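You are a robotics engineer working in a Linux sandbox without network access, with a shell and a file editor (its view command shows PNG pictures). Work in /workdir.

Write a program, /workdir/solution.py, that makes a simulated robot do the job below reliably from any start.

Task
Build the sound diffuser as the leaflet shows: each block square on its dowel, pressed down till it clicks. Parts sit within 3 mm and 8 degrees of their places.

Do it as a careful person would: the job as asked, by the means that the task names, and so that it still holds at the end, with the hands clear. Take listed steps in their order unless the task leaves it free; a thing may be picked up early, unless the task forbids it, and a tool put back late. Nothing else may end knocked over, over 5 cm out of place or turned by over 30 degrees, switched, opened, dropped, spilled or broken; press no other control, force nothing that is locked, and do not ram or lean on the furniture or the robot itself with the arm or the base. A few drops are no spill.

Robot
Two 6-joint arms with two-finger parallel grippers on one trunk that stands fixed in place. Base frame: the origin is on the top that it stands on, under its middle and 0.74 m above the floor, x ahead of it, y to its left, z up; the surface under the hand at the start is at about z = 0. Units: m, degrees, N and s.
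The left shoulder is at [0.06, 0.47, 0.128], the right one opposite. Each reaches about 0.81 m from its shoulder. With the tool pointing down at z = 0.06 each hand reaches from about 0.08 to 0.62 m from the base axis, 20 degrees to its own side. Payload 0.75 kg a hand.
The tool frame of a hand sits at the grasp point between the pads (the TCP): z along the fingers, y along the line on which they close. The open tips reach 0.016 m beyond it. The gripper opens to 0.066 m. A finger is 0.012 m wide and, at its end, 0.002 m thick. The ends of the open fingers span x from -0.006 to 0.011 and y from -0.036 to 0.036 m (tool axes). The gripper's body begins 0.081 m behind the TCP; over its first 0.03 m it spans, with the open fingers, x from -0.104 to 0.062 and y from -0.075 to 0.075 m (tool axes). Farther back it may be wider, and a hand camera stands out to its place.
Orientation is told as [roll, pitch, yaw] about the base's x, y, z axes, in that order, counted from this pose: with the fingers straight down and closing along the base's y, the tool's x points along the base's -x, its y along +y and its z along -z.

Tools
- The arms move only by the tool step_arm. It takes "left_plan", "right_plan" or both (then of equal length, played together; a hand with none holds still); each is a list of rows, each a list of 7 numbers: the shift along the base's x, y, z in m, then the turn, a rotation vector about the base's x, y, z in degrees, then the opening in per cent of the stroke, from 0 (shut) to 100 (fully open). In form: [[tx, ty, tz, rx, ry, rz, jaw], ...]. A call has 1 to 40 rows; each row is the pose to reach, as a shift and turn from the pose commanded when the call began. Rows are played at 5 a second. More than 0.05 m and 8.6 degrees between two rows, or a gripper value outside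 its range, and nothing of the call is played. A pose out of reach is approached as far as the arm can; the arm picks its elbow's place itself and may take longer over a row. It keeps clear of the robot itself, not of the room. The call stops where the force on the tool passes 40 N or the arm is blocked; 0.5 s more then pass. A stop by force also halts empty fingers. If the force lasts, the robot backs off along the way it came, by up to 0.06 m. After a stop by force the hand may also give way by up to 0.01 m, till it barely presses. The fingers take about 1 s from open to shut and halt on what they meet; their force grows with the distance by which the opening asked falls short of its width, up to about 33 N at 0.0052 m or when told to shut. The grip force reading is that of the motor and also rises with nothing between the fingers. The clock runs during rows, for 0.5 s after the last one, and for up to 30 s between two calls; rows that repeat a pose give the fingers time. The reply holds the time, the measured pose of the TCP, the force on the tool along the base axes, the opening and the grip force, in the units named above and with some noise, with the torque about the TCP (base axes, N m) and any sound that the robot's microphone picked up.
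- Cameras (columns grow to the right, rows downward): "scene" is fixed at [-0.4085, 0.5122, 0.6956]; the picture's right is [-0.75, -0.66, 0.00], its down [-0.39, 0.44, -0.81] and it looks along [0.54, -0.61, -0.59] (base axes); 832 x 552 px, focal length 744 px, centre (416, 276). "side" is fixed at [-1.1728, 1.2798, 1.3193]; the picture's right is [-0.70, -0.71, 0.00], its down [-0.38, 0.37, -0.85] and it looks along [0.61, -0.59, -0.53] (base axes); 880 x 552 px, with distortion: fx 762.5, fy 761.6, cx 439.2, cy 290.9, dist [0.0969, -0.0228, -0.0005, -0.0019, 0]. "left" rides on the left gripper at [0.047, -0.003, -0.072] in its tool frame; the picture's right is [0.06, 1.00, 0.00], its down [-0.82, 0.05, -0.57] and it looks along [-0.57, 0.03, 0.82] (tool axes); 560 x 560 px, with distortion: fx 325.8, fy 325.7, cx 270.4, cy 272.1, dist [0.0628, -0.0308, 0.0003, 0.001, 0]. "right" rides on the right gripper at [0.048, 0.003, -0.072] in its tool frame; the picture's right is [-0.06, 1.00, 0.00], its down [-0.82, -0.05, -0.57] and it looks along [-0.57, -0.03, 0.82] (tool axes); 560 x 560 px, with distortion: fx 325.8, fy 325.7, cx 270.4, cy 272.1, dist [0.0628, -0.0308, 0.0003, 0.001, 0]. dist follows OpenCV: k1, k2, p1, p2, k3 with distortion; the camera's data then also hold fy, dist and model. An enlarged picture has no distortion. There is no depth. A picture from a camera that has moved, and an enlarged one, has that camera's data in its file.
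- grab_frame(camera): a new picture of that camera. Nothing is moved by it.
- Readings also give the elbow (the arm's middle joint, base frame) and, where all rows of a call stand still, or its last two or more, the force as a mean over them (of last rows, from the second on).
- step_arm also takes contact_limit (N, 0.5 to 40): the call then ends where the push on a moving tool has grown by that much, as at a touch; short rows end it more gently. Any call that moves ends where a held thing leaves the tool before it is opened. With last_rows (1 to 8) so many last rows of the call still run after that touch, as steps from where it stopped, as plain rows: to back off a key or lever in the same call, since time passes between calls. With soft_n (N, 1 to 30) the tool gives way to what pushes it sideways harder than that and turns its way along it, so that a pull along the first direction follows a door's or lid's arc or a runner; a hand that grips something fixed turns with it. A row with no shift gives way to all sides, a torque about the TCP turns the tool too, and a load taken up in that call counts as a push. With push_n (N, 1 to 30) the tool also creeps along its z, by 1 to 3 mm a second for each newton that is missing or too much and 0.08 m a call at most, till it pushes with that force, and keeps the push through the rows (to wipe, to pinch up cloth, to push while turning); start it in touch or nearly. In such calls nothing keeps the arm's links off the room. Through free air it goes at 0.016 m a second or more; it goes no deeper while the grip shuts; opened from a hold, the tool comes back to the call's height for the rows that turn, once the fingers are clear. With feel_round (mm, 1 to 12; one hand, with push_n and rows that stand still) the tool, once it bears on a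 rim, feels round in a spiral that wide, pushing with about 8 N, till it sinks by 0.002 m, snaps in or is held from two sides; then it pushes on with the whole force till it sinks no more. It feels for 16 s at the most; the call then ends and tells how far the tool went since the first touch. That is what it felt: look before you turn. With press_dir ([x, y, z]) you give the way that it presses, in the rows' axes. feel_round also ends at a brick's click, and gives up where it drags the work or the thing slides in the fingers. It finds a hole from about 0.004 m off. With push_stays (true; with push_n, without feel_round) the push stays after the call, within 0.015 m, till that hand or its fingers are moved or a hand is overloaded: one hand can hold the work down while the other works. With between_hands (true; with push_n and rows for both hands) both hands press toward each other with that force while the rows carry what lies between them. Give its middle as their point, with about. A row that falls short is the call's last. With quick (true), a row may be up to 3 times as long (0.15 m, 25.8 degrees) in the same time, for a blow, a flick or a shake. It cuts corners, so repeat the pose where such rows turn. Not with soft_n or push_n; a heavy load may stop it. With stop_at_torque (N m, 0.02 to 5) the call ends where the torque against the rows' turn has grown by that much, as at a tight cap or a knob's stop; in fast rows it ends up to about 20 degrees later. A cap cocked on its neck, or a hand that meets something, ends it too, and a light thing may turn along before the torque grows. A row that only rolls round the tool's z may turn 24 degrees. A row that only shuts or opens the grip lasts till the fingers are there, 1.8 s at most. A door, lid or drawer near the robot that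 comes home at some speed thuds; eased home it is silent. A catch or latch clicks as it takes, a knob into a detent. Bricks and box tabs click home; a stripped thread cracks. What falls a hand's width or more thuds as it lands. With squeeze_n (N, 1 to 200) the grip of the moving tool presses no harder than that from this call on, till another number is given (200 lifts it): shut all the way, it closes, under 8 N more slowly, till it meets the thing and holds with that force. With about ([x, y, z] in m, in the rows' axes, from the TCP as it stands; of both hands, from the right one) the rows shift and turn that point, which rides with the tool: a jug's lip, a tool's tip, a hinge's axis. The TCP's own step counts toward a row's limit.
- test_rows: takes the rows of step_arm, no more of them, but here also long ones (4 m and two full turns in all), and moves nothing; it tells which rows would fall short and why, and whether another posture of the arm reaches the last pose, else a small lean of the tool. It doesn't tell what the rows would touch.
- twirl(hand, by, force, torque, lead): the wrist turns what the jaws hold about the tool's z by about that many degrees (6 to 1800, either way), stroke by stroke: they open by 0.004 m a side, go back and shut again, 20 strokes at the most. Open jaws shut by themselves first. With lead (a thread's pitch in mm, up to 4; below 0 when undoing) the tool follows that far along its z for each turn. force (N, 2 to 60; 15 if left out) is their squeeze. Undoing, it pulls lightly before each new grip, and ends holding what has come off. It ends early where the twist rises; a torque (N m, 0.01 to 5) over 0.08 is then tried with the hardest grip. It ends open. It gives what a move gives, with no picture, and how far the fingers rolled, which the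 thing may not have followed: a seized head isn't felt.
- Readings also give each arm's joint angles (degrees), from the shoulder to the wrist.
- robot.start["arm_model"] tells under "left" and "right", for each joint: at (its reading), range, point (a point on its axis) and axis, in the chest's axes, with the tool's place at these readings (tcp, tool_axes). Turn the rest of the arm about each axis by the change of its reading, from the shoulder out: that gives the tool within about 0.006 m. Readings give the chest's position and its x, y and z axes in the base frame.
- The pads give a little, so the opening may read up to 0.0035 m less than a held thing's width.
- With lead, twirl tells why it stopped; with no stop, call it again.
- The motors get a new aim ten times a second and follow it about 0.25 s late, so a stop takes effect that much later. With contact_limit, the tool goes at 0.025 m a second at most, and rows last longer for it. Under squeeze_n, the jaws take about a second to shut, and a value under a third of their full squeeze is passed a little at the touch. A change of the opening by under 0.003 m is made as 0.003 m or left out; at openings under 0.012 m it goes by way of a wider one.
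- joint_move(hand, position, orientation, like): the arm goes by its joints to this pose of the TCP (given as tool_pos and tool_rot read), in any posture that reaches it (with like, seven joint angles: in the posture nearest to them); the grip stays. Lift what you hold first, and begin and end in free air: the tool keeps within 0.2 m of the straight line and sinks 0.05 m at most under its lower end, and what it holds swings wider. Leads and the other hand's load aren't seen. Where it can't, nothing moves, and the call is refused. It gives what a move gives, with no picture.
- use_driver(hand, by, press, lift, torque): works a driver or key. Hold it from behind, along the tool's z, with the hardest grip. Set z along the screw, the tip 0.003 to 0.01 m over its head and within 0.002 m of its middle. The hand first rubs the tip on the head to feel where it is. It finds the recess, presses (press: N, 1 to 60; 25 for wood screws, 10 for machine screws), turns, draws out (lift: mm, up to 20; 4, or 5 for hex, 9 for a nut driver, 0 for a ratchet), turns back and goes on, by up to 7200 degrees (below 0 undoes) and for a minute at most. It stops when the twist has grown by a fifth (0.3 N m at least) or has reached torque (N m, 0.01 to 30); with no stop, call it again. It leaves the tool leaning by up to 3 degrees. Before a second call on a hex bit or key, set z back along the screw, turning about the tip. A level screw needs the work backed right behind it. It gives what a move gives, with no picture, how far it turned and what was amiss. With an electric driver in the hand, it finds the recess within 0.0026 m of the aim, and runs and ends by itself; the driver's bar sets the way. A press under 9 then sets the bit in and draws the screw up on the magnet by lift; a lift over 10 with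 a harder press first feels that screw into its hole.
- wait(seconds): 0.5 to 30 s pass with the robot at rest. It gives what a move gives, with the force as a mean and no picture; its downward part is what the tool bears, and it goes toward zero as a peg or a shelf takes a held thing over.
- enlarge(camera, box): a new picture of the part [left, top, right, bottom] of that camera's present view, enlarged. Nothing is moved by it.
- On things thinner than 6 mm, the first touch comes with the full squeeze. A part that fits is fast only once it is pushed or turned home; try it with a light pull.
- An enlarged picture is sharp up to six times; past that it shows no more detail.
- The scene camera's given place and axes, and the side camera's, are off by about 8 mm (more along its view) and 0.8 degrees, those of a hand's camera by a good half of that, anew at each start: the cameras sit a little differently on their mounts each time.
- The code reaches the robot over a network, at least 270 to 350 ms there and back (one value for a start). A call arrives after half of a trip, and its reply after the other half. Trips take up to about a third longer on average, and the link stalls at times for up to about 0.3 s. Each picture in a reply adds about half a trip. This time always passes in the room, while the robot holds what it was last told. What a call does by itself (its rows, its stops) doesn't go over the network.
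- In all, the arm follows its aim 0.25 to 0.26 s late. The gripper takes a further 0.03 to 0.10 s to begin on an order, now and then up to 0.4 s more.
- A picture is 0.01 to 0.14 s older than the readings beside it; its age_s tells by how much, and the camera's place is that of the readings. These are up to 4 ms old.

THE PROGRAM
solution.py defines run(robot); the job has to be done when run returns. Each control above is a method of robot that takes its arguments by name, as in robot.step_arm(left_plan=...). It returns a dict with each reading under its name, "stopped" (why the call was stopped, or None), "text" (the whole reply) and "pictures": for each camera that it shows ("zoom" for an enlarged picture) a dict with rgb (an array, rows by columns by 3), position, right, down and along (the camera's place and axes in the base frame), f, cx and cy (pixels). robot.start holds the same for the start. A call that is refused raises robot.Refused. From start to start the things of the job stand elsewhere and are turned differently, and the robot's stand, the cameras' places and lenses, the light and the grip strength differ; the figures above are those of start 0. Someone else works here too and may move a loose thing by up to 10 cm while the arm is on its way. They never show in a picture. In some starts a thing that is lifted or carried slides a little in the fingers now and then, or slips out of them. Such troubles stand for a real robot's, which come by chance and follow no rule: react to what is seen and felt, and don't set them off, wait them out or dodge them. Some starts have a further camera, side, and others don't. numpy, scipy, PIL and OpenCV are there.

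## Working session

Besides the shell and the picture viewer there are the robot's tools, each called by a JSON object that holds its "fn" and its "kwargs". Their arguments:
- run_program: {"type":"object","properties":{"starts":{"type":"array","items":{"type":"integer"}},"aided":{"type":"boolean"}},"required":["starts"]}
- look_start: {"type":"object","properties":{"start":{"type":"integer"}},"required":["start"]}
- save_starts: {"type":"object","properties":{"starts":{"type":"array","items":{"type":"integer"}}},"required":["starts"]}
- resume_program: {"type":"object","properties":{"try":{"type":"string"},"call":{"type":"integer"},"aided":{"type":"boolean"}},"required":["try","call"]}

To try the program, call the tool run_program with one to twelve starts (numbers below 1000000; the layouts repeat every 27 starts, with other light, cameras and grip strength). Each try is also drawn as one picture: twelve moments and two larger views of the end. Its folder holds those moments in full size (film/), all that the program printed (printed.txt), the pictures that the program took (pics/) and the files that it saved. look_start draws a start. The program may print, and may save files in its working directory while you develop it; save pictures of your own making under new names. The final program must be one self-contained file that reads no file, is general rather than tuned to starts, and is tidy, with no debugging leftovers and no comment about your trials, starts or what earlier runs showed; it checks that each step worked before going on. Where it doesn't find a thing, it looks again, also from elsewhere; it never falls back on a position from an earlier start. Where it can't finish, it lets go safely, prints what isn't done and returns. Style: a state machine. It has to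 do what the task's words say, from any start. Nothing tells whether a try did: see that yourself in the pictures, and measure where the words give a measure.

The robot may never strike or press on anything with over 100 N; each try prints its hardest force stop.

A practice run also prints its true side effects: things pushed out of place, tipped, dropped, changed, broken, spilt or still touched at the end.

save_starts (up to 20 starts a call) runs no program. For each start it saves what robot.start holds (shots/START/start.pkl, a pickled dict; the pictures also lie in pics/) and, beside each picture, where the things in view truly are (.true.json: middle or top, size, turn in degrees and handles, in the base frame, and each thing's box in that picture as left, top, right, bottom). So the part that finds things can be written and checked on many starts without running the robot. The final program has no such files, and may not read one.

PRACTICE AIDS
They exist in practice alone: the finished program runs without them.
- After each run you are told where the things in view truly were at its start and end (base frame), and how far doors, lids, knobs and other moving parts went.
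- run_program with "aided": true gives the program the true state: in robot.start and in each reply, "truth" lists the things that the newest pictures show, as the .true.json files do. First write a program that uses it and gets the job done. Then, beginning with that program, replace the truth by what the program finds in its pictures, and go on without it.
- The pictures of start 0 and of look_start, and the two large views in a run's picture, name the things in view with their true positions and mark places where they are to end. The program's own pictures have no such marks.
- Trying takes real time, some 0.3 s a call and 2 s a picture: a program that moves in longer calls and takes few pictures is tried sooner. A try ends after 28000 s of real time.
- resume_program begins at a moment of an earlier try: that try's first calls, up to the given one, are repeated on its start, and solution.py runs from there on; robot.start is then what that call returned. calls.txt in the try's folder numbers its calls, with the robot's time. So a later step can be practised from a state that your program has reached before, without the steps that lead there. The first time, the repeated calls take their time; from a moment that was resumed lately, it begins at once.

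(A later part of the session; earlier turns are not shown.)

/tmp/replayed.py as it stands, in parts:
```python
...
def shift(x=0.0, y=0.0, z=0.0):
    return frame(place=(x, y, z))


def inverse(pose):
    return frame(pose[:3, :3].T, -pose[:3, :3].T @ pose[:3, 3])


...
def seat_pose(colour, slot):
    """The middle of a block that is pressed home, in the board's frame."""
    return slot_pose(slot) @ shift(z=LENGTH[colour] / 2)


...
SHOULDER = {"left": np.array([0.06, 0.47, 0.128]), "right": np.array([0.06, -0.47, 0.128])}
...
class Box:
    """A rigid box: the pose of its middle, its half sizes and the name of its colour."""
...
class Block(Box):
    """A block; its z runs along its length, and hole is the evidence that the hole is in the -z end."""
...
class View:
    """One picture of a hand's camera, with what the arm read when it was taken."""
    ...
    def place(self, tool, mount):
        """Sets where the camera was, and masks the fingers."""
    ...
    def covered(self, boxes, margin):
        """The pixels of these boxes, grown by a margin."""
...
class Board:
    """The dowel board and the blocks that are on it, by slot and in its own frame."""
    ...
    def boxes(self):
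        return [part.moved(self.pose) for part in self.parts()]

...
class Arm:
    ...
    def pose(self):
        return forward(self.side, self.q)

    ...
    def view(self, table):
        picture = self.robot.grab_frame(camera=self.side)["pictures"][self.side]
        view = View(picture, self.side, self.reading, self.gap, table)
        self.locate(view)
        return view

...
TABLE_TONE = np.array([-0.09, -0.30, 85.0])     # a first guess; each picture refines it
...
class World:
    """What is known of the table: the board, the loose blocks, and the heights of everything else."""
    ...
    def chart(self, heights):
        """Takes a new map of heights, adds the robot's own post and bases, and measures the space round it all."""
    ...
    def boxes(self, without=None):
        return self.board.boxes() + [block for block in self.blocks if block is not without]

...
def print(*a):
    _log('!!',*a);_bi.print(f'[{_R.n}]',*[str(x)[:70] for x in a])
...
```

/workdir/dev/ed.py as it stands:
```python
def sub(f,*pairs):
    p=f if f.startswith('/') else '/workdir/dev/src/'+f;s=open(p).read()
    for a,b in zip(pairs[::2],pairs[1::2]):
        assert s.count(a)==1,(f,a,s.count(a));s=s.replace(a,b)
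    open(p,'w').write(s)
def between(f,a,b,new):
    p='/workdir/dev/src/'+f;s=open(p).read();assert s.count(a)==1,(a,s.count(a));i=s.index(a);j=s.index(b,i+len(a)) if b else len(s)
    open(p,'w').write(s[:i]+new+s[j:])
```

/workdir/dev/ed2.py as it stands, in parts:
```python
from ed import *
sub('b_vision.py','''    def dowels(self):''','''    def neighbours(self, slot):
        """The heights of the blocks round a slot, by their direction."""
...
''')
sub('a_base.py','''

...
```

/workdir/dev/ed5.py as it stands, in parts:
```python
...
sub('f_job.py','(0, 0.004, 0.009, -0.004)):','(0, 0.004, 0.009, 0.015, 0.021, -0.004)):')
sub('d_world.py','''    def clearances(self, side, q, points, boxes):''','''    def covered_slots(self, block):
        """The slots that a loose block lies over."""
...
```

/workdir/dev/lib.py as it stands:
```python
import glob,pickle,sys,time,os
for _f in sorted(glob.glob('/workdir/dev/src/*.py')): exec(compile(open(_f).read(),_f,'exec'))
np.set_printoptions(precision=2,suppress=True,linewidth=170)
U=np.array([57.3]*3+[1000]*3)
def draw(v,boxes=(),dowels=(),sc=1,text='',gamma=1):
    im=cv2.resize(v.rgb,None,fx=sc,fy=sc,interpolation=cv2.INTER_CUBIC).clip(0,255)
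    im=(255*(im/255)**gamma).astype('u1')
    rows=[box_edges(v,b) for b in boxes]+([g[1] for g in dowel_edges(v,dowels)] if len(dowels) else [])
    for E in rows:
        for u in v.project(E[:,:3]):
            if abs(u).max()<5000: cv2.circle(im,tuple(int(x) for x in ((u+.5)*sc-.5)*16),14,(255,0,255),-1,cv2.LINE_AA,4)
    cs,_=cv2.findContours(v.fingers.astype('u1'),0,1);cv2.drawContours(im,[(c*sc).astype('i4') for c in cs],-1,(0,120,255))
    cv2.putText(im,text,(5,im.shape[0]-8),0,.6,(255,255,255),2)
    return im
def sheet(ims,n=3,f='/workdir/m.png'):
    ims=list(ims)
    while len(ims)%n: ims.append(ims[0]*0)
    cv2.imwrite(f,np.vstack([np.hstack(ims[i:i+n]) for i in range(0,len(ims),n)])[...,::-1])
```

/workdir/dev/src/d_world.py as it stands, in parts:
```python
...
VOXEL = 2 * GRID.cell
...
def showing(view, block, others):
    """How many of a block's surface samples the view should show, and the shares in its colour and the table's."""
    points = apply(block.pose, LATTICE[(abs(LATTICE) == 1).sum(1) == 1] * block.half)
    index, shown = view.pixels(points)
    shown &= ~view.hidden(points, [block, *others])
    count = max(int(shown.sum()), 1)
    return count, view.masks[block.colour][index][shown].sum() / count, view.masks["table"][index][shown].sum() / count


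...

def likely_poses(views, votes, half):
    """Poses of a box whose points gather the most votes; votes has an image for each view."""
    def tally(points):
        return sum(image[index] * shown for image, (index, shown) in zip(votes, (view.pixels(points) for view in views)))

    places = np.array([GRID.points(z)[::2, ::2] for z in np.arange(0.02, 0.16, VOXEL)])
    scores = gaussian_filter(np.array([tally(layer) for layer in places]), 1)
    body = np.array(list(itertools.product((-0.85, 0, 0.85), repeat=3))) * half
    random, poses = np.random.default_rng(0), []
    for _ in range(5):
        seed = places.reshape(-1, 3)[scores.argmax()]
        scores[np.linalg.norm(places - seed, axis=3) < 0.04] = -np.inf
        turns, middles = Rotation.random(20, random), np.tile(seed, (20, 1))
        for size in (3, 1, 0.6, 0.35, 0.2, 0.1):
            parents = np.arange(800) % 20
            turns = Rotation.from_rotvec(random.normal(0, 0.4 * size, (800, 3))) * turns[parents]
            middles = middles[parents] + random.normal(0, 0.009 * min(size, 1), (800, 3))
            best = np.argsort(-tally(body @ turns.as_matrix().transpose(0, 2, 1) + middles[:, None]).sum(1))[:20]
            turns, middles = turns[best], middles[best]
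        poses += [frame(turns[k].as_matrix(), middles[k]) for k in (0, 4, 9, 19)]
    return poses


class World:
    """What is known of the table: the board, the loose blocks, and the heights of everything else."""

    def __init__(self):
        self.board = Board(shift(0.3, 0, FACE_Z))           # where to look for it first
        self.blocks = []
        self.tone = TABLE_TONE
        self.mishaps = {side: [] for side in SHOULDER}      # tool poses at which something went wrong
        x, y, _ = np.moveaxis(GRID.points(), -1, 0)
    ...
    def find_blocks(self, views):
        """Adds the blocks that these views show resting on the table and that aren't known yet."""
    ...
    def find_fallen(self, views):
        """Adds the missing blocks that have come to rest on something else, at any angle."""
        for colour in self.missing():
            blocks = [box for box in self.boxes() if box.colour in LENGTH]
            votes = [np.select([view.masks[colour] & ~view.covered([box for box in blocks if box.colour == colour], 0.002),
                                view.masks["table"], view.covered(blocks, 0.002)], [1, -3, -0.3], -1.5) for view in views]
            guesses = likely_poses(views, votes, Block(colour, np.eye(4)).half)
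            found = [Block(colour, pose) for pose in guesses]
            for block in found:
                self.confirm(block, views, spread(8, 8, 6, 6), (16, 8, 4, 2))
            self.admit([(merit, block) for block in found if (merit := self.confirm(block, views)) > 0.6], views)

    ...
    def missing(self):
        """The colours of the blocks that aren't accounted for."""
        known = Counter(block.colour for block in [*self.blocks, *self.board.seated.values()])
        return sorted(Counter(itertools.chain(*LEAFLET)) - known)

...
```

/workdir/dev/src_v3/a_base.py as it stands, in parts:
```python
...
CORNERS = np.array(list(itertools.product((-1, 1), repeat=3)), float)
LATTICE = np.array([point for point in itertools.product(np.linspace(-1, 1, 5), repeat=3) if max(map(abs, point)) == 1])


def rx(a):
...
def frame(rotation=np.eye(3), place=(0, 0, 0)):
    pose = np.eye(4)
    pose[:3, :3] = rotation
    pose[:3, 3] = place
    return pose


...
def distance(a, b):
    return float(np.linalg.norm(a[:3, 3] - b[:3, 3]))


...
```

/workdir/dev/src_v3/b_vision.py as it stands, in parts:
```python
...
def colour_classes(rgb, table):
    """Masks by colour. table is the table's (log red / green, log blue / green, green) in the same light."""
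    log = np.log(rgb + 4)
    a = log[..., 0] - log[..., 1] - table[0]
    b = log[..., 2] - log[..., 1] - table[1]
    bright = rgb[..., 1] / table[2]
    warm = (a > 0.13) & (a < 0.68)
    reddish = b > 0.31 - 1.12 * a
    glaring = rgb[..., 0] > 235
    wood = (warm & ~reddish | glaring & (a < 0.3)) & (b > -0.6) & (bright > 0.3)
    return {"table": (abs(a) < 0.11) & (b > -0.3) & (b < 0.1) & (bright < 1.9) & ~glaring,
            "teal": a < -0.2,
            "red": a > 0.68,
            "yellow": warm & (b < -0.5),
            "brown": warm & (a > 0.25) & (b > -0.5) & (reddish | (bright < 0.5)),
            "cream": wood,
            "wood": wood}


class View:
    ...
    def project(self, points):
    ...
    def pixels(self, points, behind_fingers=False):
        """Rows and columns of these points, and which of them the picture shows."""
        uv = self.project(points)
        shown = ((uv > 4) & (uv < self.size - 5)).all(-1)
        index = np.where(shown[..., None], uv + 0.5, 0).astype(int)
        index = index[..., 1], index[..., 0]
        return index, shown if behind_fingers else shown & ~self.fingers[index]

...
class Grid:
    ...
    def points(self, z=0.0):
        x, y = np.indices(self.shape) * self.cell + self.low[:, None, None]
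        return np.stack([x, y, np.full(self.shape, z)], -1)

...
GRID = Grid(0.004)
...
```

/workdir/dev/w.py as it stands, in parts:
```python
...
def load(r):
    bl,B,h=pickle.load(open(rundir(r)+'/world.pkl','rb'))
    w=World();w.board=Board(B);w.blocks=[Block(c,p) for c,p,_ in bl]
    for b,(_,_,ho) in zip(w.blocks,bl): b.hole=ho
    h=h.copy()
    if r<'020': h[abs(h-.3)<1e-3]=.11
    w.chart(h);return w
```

```bash
cat /tmp/bash_jobs.1000/9fece4fd8729/stdout | sed 's/024_start//g; s/.pkl//g'; cd /workdir; for s in 33 34 36 39 40 41 42 43 44; do echo == $s; grep -A4 "DROP" runs/024_start$s/trace.txt | grep DROP >/dev/null; grep "DROP\|SEARCHED" runs/024_start$s/trace.txt | grep -v "new \[\] gone \[\]" | cut -c1-200; done
```

```text
2
27_0174_4 27_0188_11 27_0203_18 30_0130_4 30_0144_11 30_0159_18 30_0196_4 30_0210_11 30_0225_18 33_0119_4 33_0133_11 33_0148_18 33_0263_4 33_0277_11 33_0292_18 34_0129_4 34_0144_11 34_0159_18 34_0198_4 34_0213_11 34_0228_18 36_0179_4 36_0270_4 36_0614_4 36_0698_4 36_0816_4 36_0858_4 36_0880_4 37_0152_4 37_0166_11 37_0181_18 39_0109_4 39_0175_4 39_0355_4 39_0493_4 39_0640_4 39_0654_11 39_0669_18 40_0090_4 40_0389_4 40_0411_4 40_0606_4 40_0720_4 40_0735_11 40_0883_4 41_0113_4 41_0127_11 41_0142_18 41_0199_4 41_0213_11 41_0228_18 42_0084_4 42_0126_4 42_0358_4 42_0555_4 42_0717_4 42_0785_4 42_0826_4 42_1081_4 42_1290_4 43_0134_4 43_0270_4 43_0337_4 43_0590_4 43_0678_4 43_0965_4 43_1232_4 44_0116_4 44_0130_11 44_0145_18 44_0215_4 44_0229_11 44_0244_18 == 33
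[104 232] DROP 1 cream (2, 0) [58.9 40.9 65. ]
[206 433] SEARCHED missing ['cream'] new ['cream [547 274  15] z[0. 0. 1.] yaw30 h1.6'] gone ['cream [547 274  15] z[0. 0. 1.] yaw-60 h3.7']
== 34
[114 249] DROP 2 cream (2, 0) [-77.8 -24.9  38.7]
[745 1514] SEARCHED missing [] new ['cream [749 209  19] z[-0.91  0.41 -0.  ] yaw156 h0.5'] gone []
== 36
[163 360] DROP 3 cream (0, 1) [-32.2 -69.8 127.1]
[179 390] SEARCHED missing [] new ['cream [194 180  15] z[ 0.  0. -1.] yaw17 h2.7'] gone []
[255 558] DROP 4 yellow (3, 3) [  4.2 -85.5  94.9]
[270 586] SEARCHED missing [] new ['yellow [119 121  19] z[-0.98  0.22  0.  ] yaw167 h0.0'] gone []
[598 1282] DROP 10 red (1, 2) [61.3 52.7 98. ]
[614 1312] SEARCHED missing [] new ['red [ 395 -142   35] z[ 0.  0. -1.] yaw6 h3.0'] gone []
[698 1502] SEARCHED missing [] new ['red [160 284  17] z[-0.76 -0.65  0.  ] yaw-140 h0.4'] gone []
[816 1733] SEARCHED missing [] new ['teal [ 245 -266   18] z[ 0.47  0.88 -0.  ] yaw62 h0.0'] gone []
[843 1794] DROP 13 teal (2, 2) [ 18.8 -37.4 159.1]
[858 1818] SEARCHED missing [] new ['teal [332 -15 115] z[0.83 0.52 0.2 ] yaw32 h1.1'] gone []
[880 1868] SEARCHED missing [] new ['teal [350 -31 106] z[ 0.9   0.38 -0.2 ] yaw23 h1.1'] gone ['teal [330 -15 116] z[0.83 0.52 0.2 ] yaw32 h1.1']
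== 39
[94 220] DROP 1 cream (1, 3) [37.2 13.1 39.4]
[109 247] SEARCHED missing [] new ['cream [375  37  48] z[0.11 0.48 0.87] yaw166 h2.9'] gone []
[175 368] SEARCHED missing [] new ['cream [117 185  15] z[0. 0. 1.] yaw81 h1.8'] gone ['cream [202 154  15] z[0.   0.01 1.  ] yaw80 h4.7']
[339 708] DROP 6 yellow (2, 1) [ 30.8 -19.   97.2]
[355 738] SEARCHED missing [] new ['yellow [328  21  79] z[-0.43 -0.82  0.37] yaw-117 h0.6'] gone []
[478 994] DROP 8 red (0, 0) [-103.6   47.5   68.7]
[493 1020] SEARCHED missing [] new ['red [399 247  19] z[-0.72  0.7  -0.  ] yaw136 h0.0'] gone []
[625 1304] DROP 10 red (3, 1) [ 21.5 -79.9 101.9]
[692 1460] SEARCHED missing [] new ['red [ 220 -396   18] z[-0.85 -0.53  0.  ] yaw-148 h0.6', 'red [253 150  43] z[ 0.1  -0.96  0.27] yaw-84 h0.5'] gone []
[737 1550] SEARCHED missing ['red'] new [] gone ['red [253 150  43] z[ 0.1  -0.96  0.27] yaw-84 h1.0']
== 40
[75 166] DROP 0 cream (1, 3) [ 90.6 -37.4  45.5]
[90 189] SEARCHED missing [] new ['cream [410 128  15] z[ 0.  0. -1.] yaw8 h2.6'] gone []
[373 728] DROP 7 yellow (2, 1) [-42.4 -28.6  67.3]
[389 757] SEARCHED missing [] new ['yellow [403 -60  50] z[-0.05  0.16  0.99] yaw1 h1.5'] gone []
[411 808] SEARCHED missing [] new ['yellow [409 -50  56] z[-0.13  0.85 -0.51] yaw99 h2.9'] gone ['yellow [404 -62  53] z[-0.04  0.17  0.99] yaw-1 h1.6']
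[590 1156] DROP 10 red (2, 4) [ 74.4  60.8 114.1]
[606 1186] SEARCHED missing [] new ['red [197 171  19] z[0.88 0.47 0.  ] yaw28 h0.0'] gone []
[705 1406] DROP 11 red (1, 2) [-49.7  42.6 150.7]
[735 1465] SEARCHED missing [] new ['red [371 -33  93] z[ 0. -0. -1.] yaw76 h2.7'] gone []
[868 1728] DROP 13 teal (0, 2) [-74.1 -79.2 190.8]
[883 1755] SEARCHED missing [] new ['teal [ 538 -141   48] z[-0.5  -0.   -0.86] yaw0 h0.0'] gone []
== 41
[98 223] DROP 1 cream (3, 2) [  2.1 -65.5  39.8]
[709 1463] SEARCHED missing [] new ['cream [ 690 -237   14] z[-0.  0.  1.] yaw29 h0.0'] gone []
== 42
[84 196] SEARCHED missing [] new ['cream [392 263  14] z[-0.  0.  1.] yaw70 h0.4'] gone ['cream [316 215  15] z[0. 0. 1.] yaw61 h4.3']
[111 249] DROP 1 cream (3, 2) [108.1 -69.2  72.3]
[126 276] SEARCHED missing [] new ['cream [417 154  19] z[ 0.54  0.84 -0.  ] yaw57 h0.7'] gone []
[343 737] DROP 6 yellow (2, 1) [-43.7 -29.8  66.3]
[358 765] SEARCHED missing [] new ['yellow [416  30  54] z[ 0.05  0.92 -0.39] yaw87 h2.0'] gone []
[540 1146] DROP 9 red (2, 4) [ 81.5 -25.8  95.2]
[555 1174] SEARCHED missing [] new ['red [512 104  35] z[ 0.  0. -1.] yaw-7 h0.6'] gone []
[717 1530] SEARCHED missing [] new ['red [ 180 -193   18] z[ 0.25  0.97 -0.  ] yaw75 h0.0'] gone []
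[785 1670] SEARCHED missing [] new ['teal [ 435 -182   19] z[0.78 0.62 0.  ] yaw39 h0.5'] gone []
[811 1730] DROP 12 teal (1, 0) [-79.2  12.5 125.1]
[826 1759] SEARCHED missing [] new ['teal [374 -33  76] z[0.01 0.43 0.9 ] yaw179 h0.4'] gone []
[1066 2243] DROP 16 brown (0, 4) [ 96.4  64.8 131.7]
[1081 2268] SEARCHED missing [] new ['brown [285 255  18] z[-0.65  0.76  0.  ] yaw131 h0.0'] gone []
[1290 2686] SEARCHED missing [] new ['brown [ 517 -292   18] z[-0.46  0.89  0.  ] yaw117 h0.0'] gone []
== 43
[118 274] DROP 2 cream (1, 3) [103.9  -5.4  45.5]
[134 306] SEARCHED missing [] new ['cream [323 -49  19] z[-0.98  0.19 -0.  ] yaw169 h0.5'] gone []
[255 562] DROP 4 yellow (0, 3) [38.7 54.6 66.4]
[270 590] SEARCHED missing [] new ['yellow [192 247  19] z[ 0.03 -1.   -0.  ] yaw-88 h0.4'] gone []
[337 733] SEARCHED missing [] new ['yellow [ 142 -230   19] z[-0.98  0.22 -0.  ] yaw167 h0.0'] gone ['yellow [  90 -168   19] z[-0.94  0.35  0.  ] yaw160 h3.4']
[575 1210] DROP 9 red (3, 1) [-39.6 -70.2  96.4]
[590 1235] SEARCHED missing [] new ['red [ 107 -118   20] z[-0.06  1.   -0.  ] yaw93 h0.0'] gone []
[663 1395] DROP 10 red (2, 4) [ 83.1 -30.8  95.5]
[678 1420] SEARCHED missing [] new ['red [ 190 -179   18] z[1.   0.05 0.  ] yaw3 h0.0'] gone []
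[949 1987] DROP 14 teal (0, 2) [ 70.8  -3.3 141.8]
[965 2018] SEARCHED missing [] new ['teal [383 297  19] z[-0.17 -0.98 -0.  ] yaw-100 h0.3'] gone []
[1217 2519] DROP 18 brown (2, 3) [ 75.7 -80.6 175. ]
[1232 2544] SEARCHED missing [] new ['brown [ 182 -188   20] z[ 0.55 -0.83 -0.  ] yaw-57 h1.0'] gone []
== 44
[101 250] DROP 1 cream (1, 3) [ 4.7 -6.4 99.9]
```

```bash
cd /workdir/dev; cat > fall.py <<'E'
from lib import *
def loadfall(name):
    d=pickle.load(open(glob.glob(f'/workdir/falls/024_start{name}*.pkl')[0] if not name.startswith('/') else name,'rb'))
    w=World.__new__(World);w.board=Board(d['board']);w.blocks=[];w.tone=TABLE_TONE;w.mishaps={s:[] for s in SHOULDER}
    for s,c in d['seated'].items(): w.board.seated[s]=Box(c,seat_pose(c,s),Block(c,np.eye(4)).half)
    for c,p,h in d['blocks']:
        b=Block(c,p);b.hole=h;w.blocks.append(b)
    w.chart(d['heights']);views=[]
    for v in d['views']:
        pic=dict(rgb=cv2.imdecode(v['jpg'],1),f=v['focal'][0],fy=v['focal'][1],cx=v['centre'][0]+.5,cy=v['centre'][1]+.5,dist=v['dist'])
        V=View(pic,v['side'],v['reading'],v['gap'],v['table']);V.place(v['tool'],inverse(v['tool'])@v['pose']);views.append(V)
    w.mounts=d['mounts']
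    return w,views
def bl(b): return f'{b.colour} {np.round(b.pose[:3,3]*1e3).astype(int)} z{np.round(b.pose[:3,2],2)} h{b.hole:.1f}'
E
cat > t31.py <<'E'
from fall import *
ims=[]
for name in sys.argv[1:]:
    w,views=loadfall(name)
    for v in views[:4][::2]:
        sm=cv2.GaussianBlur(np.float32(v.rgb),(0,0),1.2);log=np.log(sm+4)
        m=v.covered(w.board.boxes()[:1],-.004)&~v.covered(w.boxes()[1:],.003)&v.masks['wood']&~v.fingers
        a=log[...,0]-log[...,1];b=log[...,2]-log[...,1];a0,b0=np.median(a[m]),np.median(b[m])
        s=v.covered([x for x in w.boxes() if x.colour=='cream'],-.004)&v.masks['wood']
        print(name,'board',a0,b0,np.std(a[m]),np.std(b[m]),'cream',np.median(a[s])-a0,np.median(b[s])-b0,np.std(a[s]),np.std(b[s]))
        g=lambda x:np.repeat(np.uint8(np.clip(128+x*1000,0,255))[...,None],3,2)
        ys,xs=np.nonzero(v.covered(w.board.boxes(),.0));cy,cx=np.clip(int(ys.mean()),170,390),np.clip(int(xs.mean()),170,390)
        ims+=[x[cy-170:cy+170,cx-170:cx+170] for x in (v.rgb,g(a-a0),g(b-b0))]
sheet(ims,6)
E
python3 t31.py 27_0174 30_0130 33_0119 34_0129 44_0116
```

```text
27_0174 board 0.25490284 -0.45911312 0.05447222 0.04550498 cream -0.10214329 0.07729101 0.121546 0.12785506
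27_0174 board 0.26030588 -0.46639156 0.032510176 0.042551253 cream -0.15025663 0.095163345 0.08862655 0.09448176
30_0130 board 0.2056899 -0.37271976 0.02880309 0.04049759 cream -0.08682799 0.062564135 0.04048916 0.06512438
30_0130 board 0.21236372 -0.3966627 0.031963322 0.04539739 cream -0.035561085 0.016413689 0.04897889 0.0674268
33_0119 board 0.24021244 -0.4946127 0.044866495 0.09822652 cream -0.08919382 0.16664934 0.08700415 0.15788025
33_0119 board 0.24273205 -0.47927332 0.026196826 0.037249014 cream -0.11527729 0.10781908 0.045635678 0.06497815
34_0129 board 0.28926134 -0.5110278 0.039206956 0.053330056 cream -0.05694723 0.051837444 0.06978306 0.10494488
34_0129 board 0.29534912 -0.5191877 0.027504541 0.044661023 cream -0.08391261 0.072891474 0.06117138 0.11421404
44_0116 board 0.27657366 -0.49303102 0.027852844 0.038336873 cream -0.07793522 0.076443195 0.051217467 0.079026125
44_0116 board 0.2651353 -0.479609 0.031758074 0.058418963 cream 0.044136524 -0.09054911 0.093754 0.16916668
```

View /workdir/m.png

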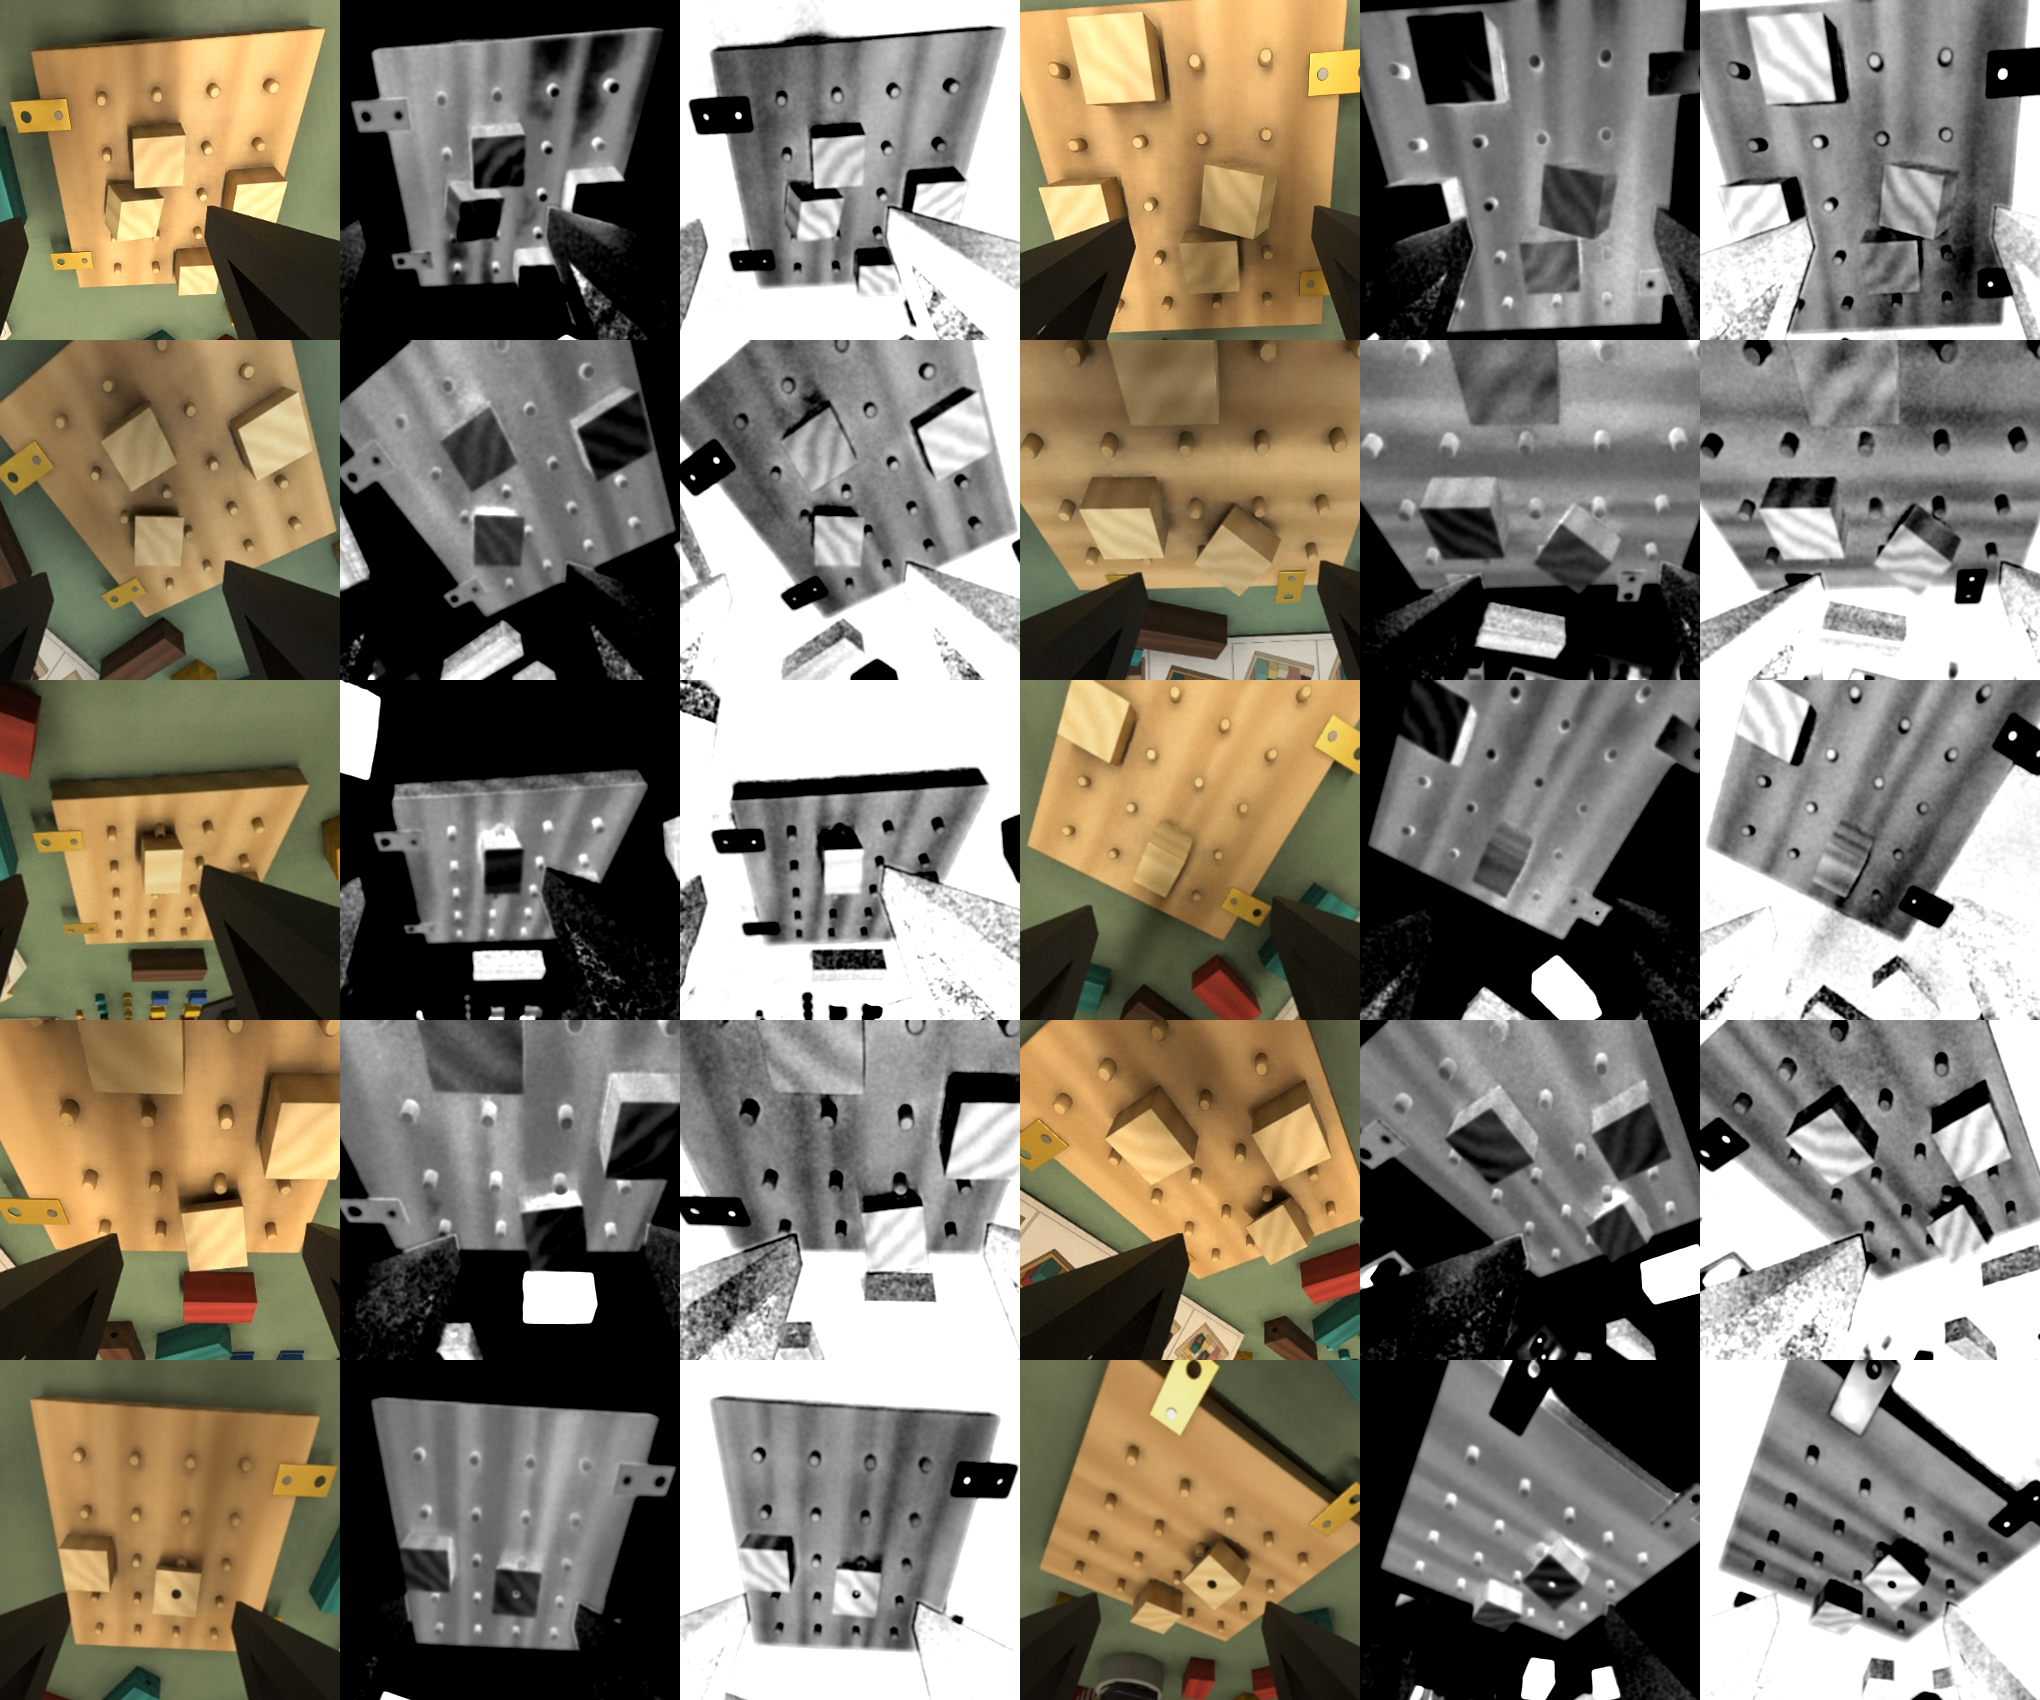

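```bash
cd /workdir/dev; cat > t32.py <<'E'
from fall import *
done=set()
for f in sorted(glob.glob('/workdir/falls/*_4.pkl')):
    s=f.split('_')[1]
    if s in done: continue
    w,views=loadfall(f)
    if not w.board.seated: continue
    done.add(s);B=[];C=[]
    for v in views:
        sm=cv2.GaussianBlur(np.float32(v.rgb),(0,0),.9);log=np.log(sm+4)
        a=log[...,0]-log[...,1]-v.table[0];b=log[...,2]-log[...,1]-v.table[1]
        m=v.covered(w.board.boxes()[:1],-.004)&~v.covered(w.boxes()[1:],.003)&v.masks['wood']&~v.fingers
        tops=[Box('c',x.pose@shift(z=.015),(.016,.016,0)) for x in w.board.boxes() if x.colour=='cream']
        c=v.covered(tops,0)&~v.fingers
        if m.sum()>500 and c.sum()>100: print(s,'board a',np.percentile(a[m],[5,50,95]),'b',np.percentile(b[m],[5,50,95]),'| cream a',np.percentile(a[c],[10,50,90]),'b',np.percentile(b[c],[10,50,90]))
E
python3 t32.py
```

```text
start27 board a [0.19 0.32 0.36] b [-0.2  -0.14 -0.09] | cream a [0.09 0.2  0.26] b [-0.09 -0.06 -0.02]
start27 board a [0.27 0.35 0.39] b [-0.22 -0.16 -0.1 ] | cream a [0.23 0.25 0.29] b [-0.16 -0.08 -0.04]
start27 board a [0.27 0.33 0.39] b [-0.22 -0.14 -0.09] | cream a [0.11 0.17 0.31] b [-0.16 -0.04  0.01]
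start27 board a [0.27 0.33 0.38] b [-0.23 -0.16 -0.12] | cream a [0.16 0.22 0.25] b [-0.11 -0.07 -0.03]
start30 board a [0.29 0.35 0.39] b [-0.22 -0.15 -0.1 ] | cream a [0.21 0.25 0.28] b [-0.14 -0.08 -0.03]
start30 board a [0.29 0.33 0.4 ] b [-0.31 -0.14 -0.11] | cream a [0.21 0.23 0.25] b [-0.09 -0.06 -0.04]
start30 board a [0.32 0.36 0.41] b [-0.26 -0.17 -0.13] | cream a [0.24 0.32 0.35] b [-0.2  -0.15 -0.06]
start30 board a [0.31 0.35 0.4 ] b [-0.25 -0.17 -0.12] | cream a [0.25 0.26 0.28] b [-0.12 -0.08 -0.05]
start33 board a [0.28 0.33 0.4 ] b [-0.3  -0.14 -0.1 ] | cream a [0.18 0.2  0.23] b [-0.07 -0.03  0.  ]
start33 board a [0.28 0.32 0.36] b [-0.19 -0.13 -0.08] | cream a [0.18 0.2  0.23] b [-0.05 -0.01  0.02]
start33 board a [0.3  0.34 0.4 ] b [-0.26 -0.17 -0.12] | cream a [0.28 0.3  0.32] b [-0.18 -0.15 -0.12]
start34 board a [0.3  0.34 0.38] b [-0.22 -0.16 -0.1 ] | cream a [0.17 0.27 0.3 ] b [-0.15 -0.1  -0.03]
start34 board a [0.29 0.34 0.39] b [-0.31 -0.17 -0.13] | cream a [0.23 0.26 0.29] b [-0.15 -0.11 -0.06]
start34 board a [0.31 0.34 0.38] b [-0.25 -0.16 -0.12] | cream a [0.23 0.25 0.27] b [-0.11 -0.07 -0.04]
start34 board a [0.3  0.35 0.39] b [-0.27 -0.17 -0.12] | cream a [0.24 0.26 0.28] b [-0.14 -0.1  -0.06]
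start36 board a [0.31 0.35 0.38] b [-0.21 -0.17 -0.13] | cream a [0.24 0.25 0.26] b [-0.12 -0.08 -0.06]
start36 board a [0.31 0.33 0.37] b [-0.21 -0.15 -0.12] | cream a [0.23 0.25 0.28] b [-0.13 -0.09 -0.05]
start36 board a [0.3  0.34 0.38] b [-0.21 -0.16 -0.12] | cream a [0.2  0.24 0.27] b [-0.11 -0.07 -0.03]
start36 board a [0.31 0.34 0.38] b [-0.38 -0.17 -0.13] | cream a [0.22 0.24 0.25] b [-0.1  -0.06 -0.03]
start37 board a [0.29 0.33 0.38] b [-0.23 -0.16 -0.12] | cream a [0.21 0.25 0.28] b [-0.13 -0.1  -0.06]
start37 board a [0.24 0.32 0.36] b [-0.32 -0.16 -0.07] | cream a [0.15 0.21 0.25] b [-0.11 -0.07 -0.05]
start37 board a [0.28 0.33 0.37] b [-0.22 -0.16 -0.11] | cream a [0.22 0.25 0.29] b [-0.15 -0.09 -0.05]
start37 board a [0.25 0.33 0.37] b [-0.37 -0.18 -0.11] | cream a [0.19 0.21 0.23] b [-0.09 -0.05 -0.03]
start39 board a [0.31 0.35 0.39] b [-0.22 -0.16 -0.12] | cream a [0.26 0.28 0.3 ] b [-0.15 -0.12 -0.09]
start39 board a [0.31 0.35 0.38] b [-0.25 -0.17 -0.14] | cream a [0.24 0.26 0.27] b [-0.13 -0.1  -0.07]
start39 board a [0.31 0.35 0.39] b [-0.21 -0.16 -0.12] | cream a [0.27 0.29 0.3 ] b [-0.15 -0.12 -0.1 ]
start39 board a [0.32 0.35 0.38] b [-0.26 -0.18 -0.15] | cream a [0.24 0.25 0.26] b [-0.11 -0.08 -0.06]
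start40 board a [0.31 0.34 0.38] b [-0.34 -0.16 -0.12] | cream a [0.25 0.26 0.27] b [-0.12 -0.09 -0.06]
start40 board a [0.33 0.37 0.42] b [-0.3  -0.18 -0.11] | cream a [0.25 0.27 0.3 ] b [-0.13 -0.1  -0.06]
start40 board a [0.33 0.37 0.42] b [-0.31 -0.19 -0.11] | cream a [0.25 0.27 0.31] b [-0.16 -0.11 -0.07]
start40 board a [0.33 0.36 0.4 ] b [-0.23 -0.17 -0.14] | cream a [0.25 0.27 0.42] b [-0.89 -0.11 -0.06]
start41 board a [0.32 0.35 0.4 ] b [-0.23 -0.17 -0.11] | cream a [0.23 0.25 0.26] b [-0.08 -0.05 -0.03]
start41 board a [0.31 0.36 0.4 ] b [-0.28 -0.18 -0.14] | cream a [0.25 0.26 0.27] b [-0.13 -0.1  -0.07]
start41 board a [0.32 0.35 0.39] b [-0.27 -0.18 -0.14] | cream a [0.25 0.26 0.27] b [-0.12 -0.09 -0.06]
start43 board a [0.32 0.34 0.38] b [-0.2  -0.15 -0.12] | cream a [0.24 0.26 0.27] b [-0.1  -0.07 -0.04]
start43 board a [0.32 0.35 0.39] b [-0.22 -0.17 -0.14] | cream a [0.24 0.26 0.28] b [-0.13 -0.09 -0.06]
start43 board a [0.32 0.36 0.4 ] b [-0.22 -0.17 -0.13] | cream a [0.26 0.27 0.29] b [-0.15 -0.1  -0.06]
start44 board a [0.31 0.34 0.39] b [-0.22 -0.17 -0.12] | cream a [0.24 0.26 0.27] b [-0.1  -0.07 -0.05]
start44 board a [0.31 0.34 0.39] b [-0.21 -0.16 -0.12] | cream a [0.26 0.27 0.29] b [-0.15 -0.12 -0.08]
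start44 board a [0.3  0.33 0.39] b [-0.31 -0.15 -0.11] | cream a [0.24 0.25 0.27] b [-0.11 -0.08 -0.06]
start44 board a [0.31 0.33 0.39] b [-0.3  -0.16 -0.12] | cream a [0.24 0.25 0.27] b [-0.11 -0.08 -0.06]
```

```bash
cd /workdir/dev; cat > ed7.py <<'E'
from ed import *
sub('b_vision.py','''            "cream": wood,
''','''            "cream": wood,
            "pale": wood & (a < 0.295),     # only a cream block's upward faces differ from the board
''')
between('d_world.py','def likely_poses','class World','''def likely_poses(views, votes, half, tops_only):
    """Poses of a box whose faces, or only its upward ones, gather the most votes; votes has an image for each view."""
    def tally(points):
        return sum(image[index] * shown for image, (index, shown) in zip(votes, (view.pixels(points) for view in views)))

    places = np.array([GRID.points(z)[::2, ::2] for z in np.arange(0.02, 0.16, VOXEL)])
    scores = gaussian_filter(np.array([tally(layer) for layer in places]), 1)
    normals = np.trunc(FACES)
    surface = (normals + 1.7 * (FACES - normals)) * half
    random, poses = np.random.default_rng(0), []
    for _ in range(5):
        seed = places.reshape(-1, 3)[scores.argmax()]
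        scores[np.linalg.norm(places - seed, axis=3) < 0.04] = -np.inf
        turns, middles = Rotation.random(20, random), np.tile(seed, (20, 1))
        for size in (3, 1, 0.6, 0.35, 0.2, 0.1):
            parents = np.arange(800) % 20
            turns = Rotation.from_rotvec(random.normal(0, 0.4 * size, (800, 3))) * turns[parents]
            middles = middles[parents] + random.normal(0, 0.009 * min(size, 1), (800, 3))
            axes = turns.as_matrix().transpose(0, 2, 1)
            weights = np.maximum(axes[..., 2] @ (normals / half).T, 0) if tops_only else 1
            best = np.argsort(-(tally(surface @ axes + middles[:, None]) * weights).sum(1))[:20]
            turns, middles = turns[best], middles[best]
        poses += [frame(turns[k].as_matrix(), middles[k]) for k in (0, 4, 9, 19)]
    return poses


''')
sub('a_base.py','''if max(map(abs, point)) == 1])
''','''if max(map(abs, point)) == 1])
FACES = LATTICE[(abs(LATTICE) == 1).sum(1) == 1]        # nine points on each face of a cube
''')
sub('d_world.py','LATTICE[(abs(LATTICE) == 1).sum(1) == 1] * block.half','FACES * block.half',
'''            votes = [np.select([view.masks[colour] & ~view.covered([box for box in blocks if box.colour == colour], 0.002),
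                                view.masks["table"], view.covered(blocks, 0.002)], [1, -3, -0.3], -1.5) for view in views]
            guesses = likely_poses(views, votes, Block(colour, np.eye(4)).half)
''','''            alike, look = [box for box in blocks if box.colour == colour], "pale" if colour == "cream" else colour
            votes = [np.select([view.masks[look] & ~view.covered(alike, 0.002), view.masks["table"], view.covered(blocks, 0.002)],
                               [1, -3, -0.3], -1.5) for view in views]
            guesses = likely_poses(views, votes, Block(colour, np.eye(4)).half, look == "pale")
''')
E
python3 ed7.py
cat > t33.py <<'E'
from fall import *
import lib
adm=World.admit
def admit(w,found,views):
    global F;F=sorted(found,key=lambda p:-p[0]);adm(w,found,views)
World.admit=admit
cf=World.confirm;M=[]
def confirm(w,b,v,*a):
    m=cf(w,b,v,*a)
    if not a: M.append((m,b))
    return m
World.confirm=confirm
ims=[]
for name in sys.argv[1:]:
    w,views=loadfall(name);n=len(w.blocks);t=time.process_time();miss=w.missing()
    w.find_blocks(views);k=len(w.blocks);M.clear();w.find_fallen(views)
    M.sort(key=lambda p:-p[0])
    print(name,miss,[bl(b) for b in w.blocks[n:k]],[bl(b) for b in w.blocks[k:]],f'{time.process_time()-t:.1f}s',[f'{m:.2f} {np.round(b.pose[:3,3]*1e3).astype(int)}' for m,b in M[:4]],flush=True)
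    b=w.blocks[-1] if len(w.blocks)>n else M[0][1]
    for v in sorted(views,key=lambda v:-showing(v,b,w.boxes(b))[0]/distance(v.pose,b.pose))[:2]:
        u=np.clip(v.project(b.pose[:3,3]).astype(int),70,490)*2;im=draw(v,[b],sc=2,gamma=.8)[u[1]-140:u[1]+140,u[0]-140:u[0]+140].copy();cv2.putText(im,name,(5,15),0,.5,(255,255,255),1);ims.append(im)
sheet(ims,6)
E
python3 t33.py 27_0174 30_0130 30_0196 33_0119 33_0263 34_0129 34_0198 37_0152 39_0109 41_0113 41_0199 44_0116 44_0215
```

```text
27_0174 ['cream'] [] ['cream [358  13  48] z[-0.38  0.07  0.92] h4.4'] 2.3s ['0.92 [358  13  48]', '0.89 [358  13  48]', '0.89 [358  13  48]', '0.50 [656  64 147]']
30_0130 ['cream'] [] ['cream [353  24  43] z[ 0.82 -0.58  0.03] h0.2'] 2.2s ['0.69 [353  24  43]', '0.69 [353  24  43]', '0.59 [354  23  45]', '0.59 [354  19  51]']
30_0196 ['cream'] [] ['cream [352  19  47] z[-0.2  -0.29  0.94] h2.4'] 1.9s ['0.97 [352  19  47]', '0.97 [352  19  47]', '0.97 [352  19  47]', '0.49 [356  25  39]']
33_0119 ['cream'] [] ['cream [288 -51  51] z[-1.    0.02 -0.01] h0.7'] 2.3s ['0.85 [288 -51  51]', '0.85 [288 -51  51]', '0.83 [289 -51  51]', '0.83 [288 -51  51]']
33_0263 ['cream'] [] [] 1.7s ['0.42 [290 -72  41]', '0.39 [286 -71  42]', '0.29 [288 -73  41]', '0.28 [291 -71  36]']
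34_0129 ['cream'] [] [] 2.5s ['0.57 [340 104  49]', '0.57 [340 104  49]', '0.56 [340 104  49]', '0.55 [339 104  50]']
34_0198 ['cream'] [] [] 2.4s ['0.33 [546 220 149]', '0.30 [623 593  31]', '0.19 [615 585  27]', '0.19 [636 628  22]']
37_0152 ['cream'] [] [] 1.9s ['0.67 [225  58  37]', '0.65 [225  58  37]', '0.55 [229  59  41]', '0.30 [229  60  25]']
39_0109 ['cream'] [] [] 1.9s ['0.58 [630 107 153]', '0.57 [627 103 153]', '0.48 [634 102 149]', '0.45 [636  98 148]']
41_0113 ['cream'] [] [] 1.9s ['0.61 [315 -13  43]', '0.61 [316 -13  43]', '0.40 [323 -12  41]', '0.34 [321 -19  44]']
41_0199 ['cream'] [] ['cream [308 -18  49] z[ 0.93 -0.04 -0.36] h0.0'] 2.3s ['0.67 [308 -18  49]', '0.66 [315 -15  48]', '0.57 [308 -18  49]', '0.55 [311 -16  50]']
44_0116 ['cream'] [] [] 1.9s ['0.08 [-31 -52 150]', '0.07 [-16 -49 151]', '0.06 [ 27 -40 124]', '0.06 [-13 -50 149]']
44_0215 ['cream'] [] ['cream [290  39  46] z[-0.04 -0.4  -0.91] h1.6'] 1.9s ['1.00 [290  39  46]', '0.54 [273  37  40]', '0.49 [277  35  42]', '0.37 [274  38  39]']
```

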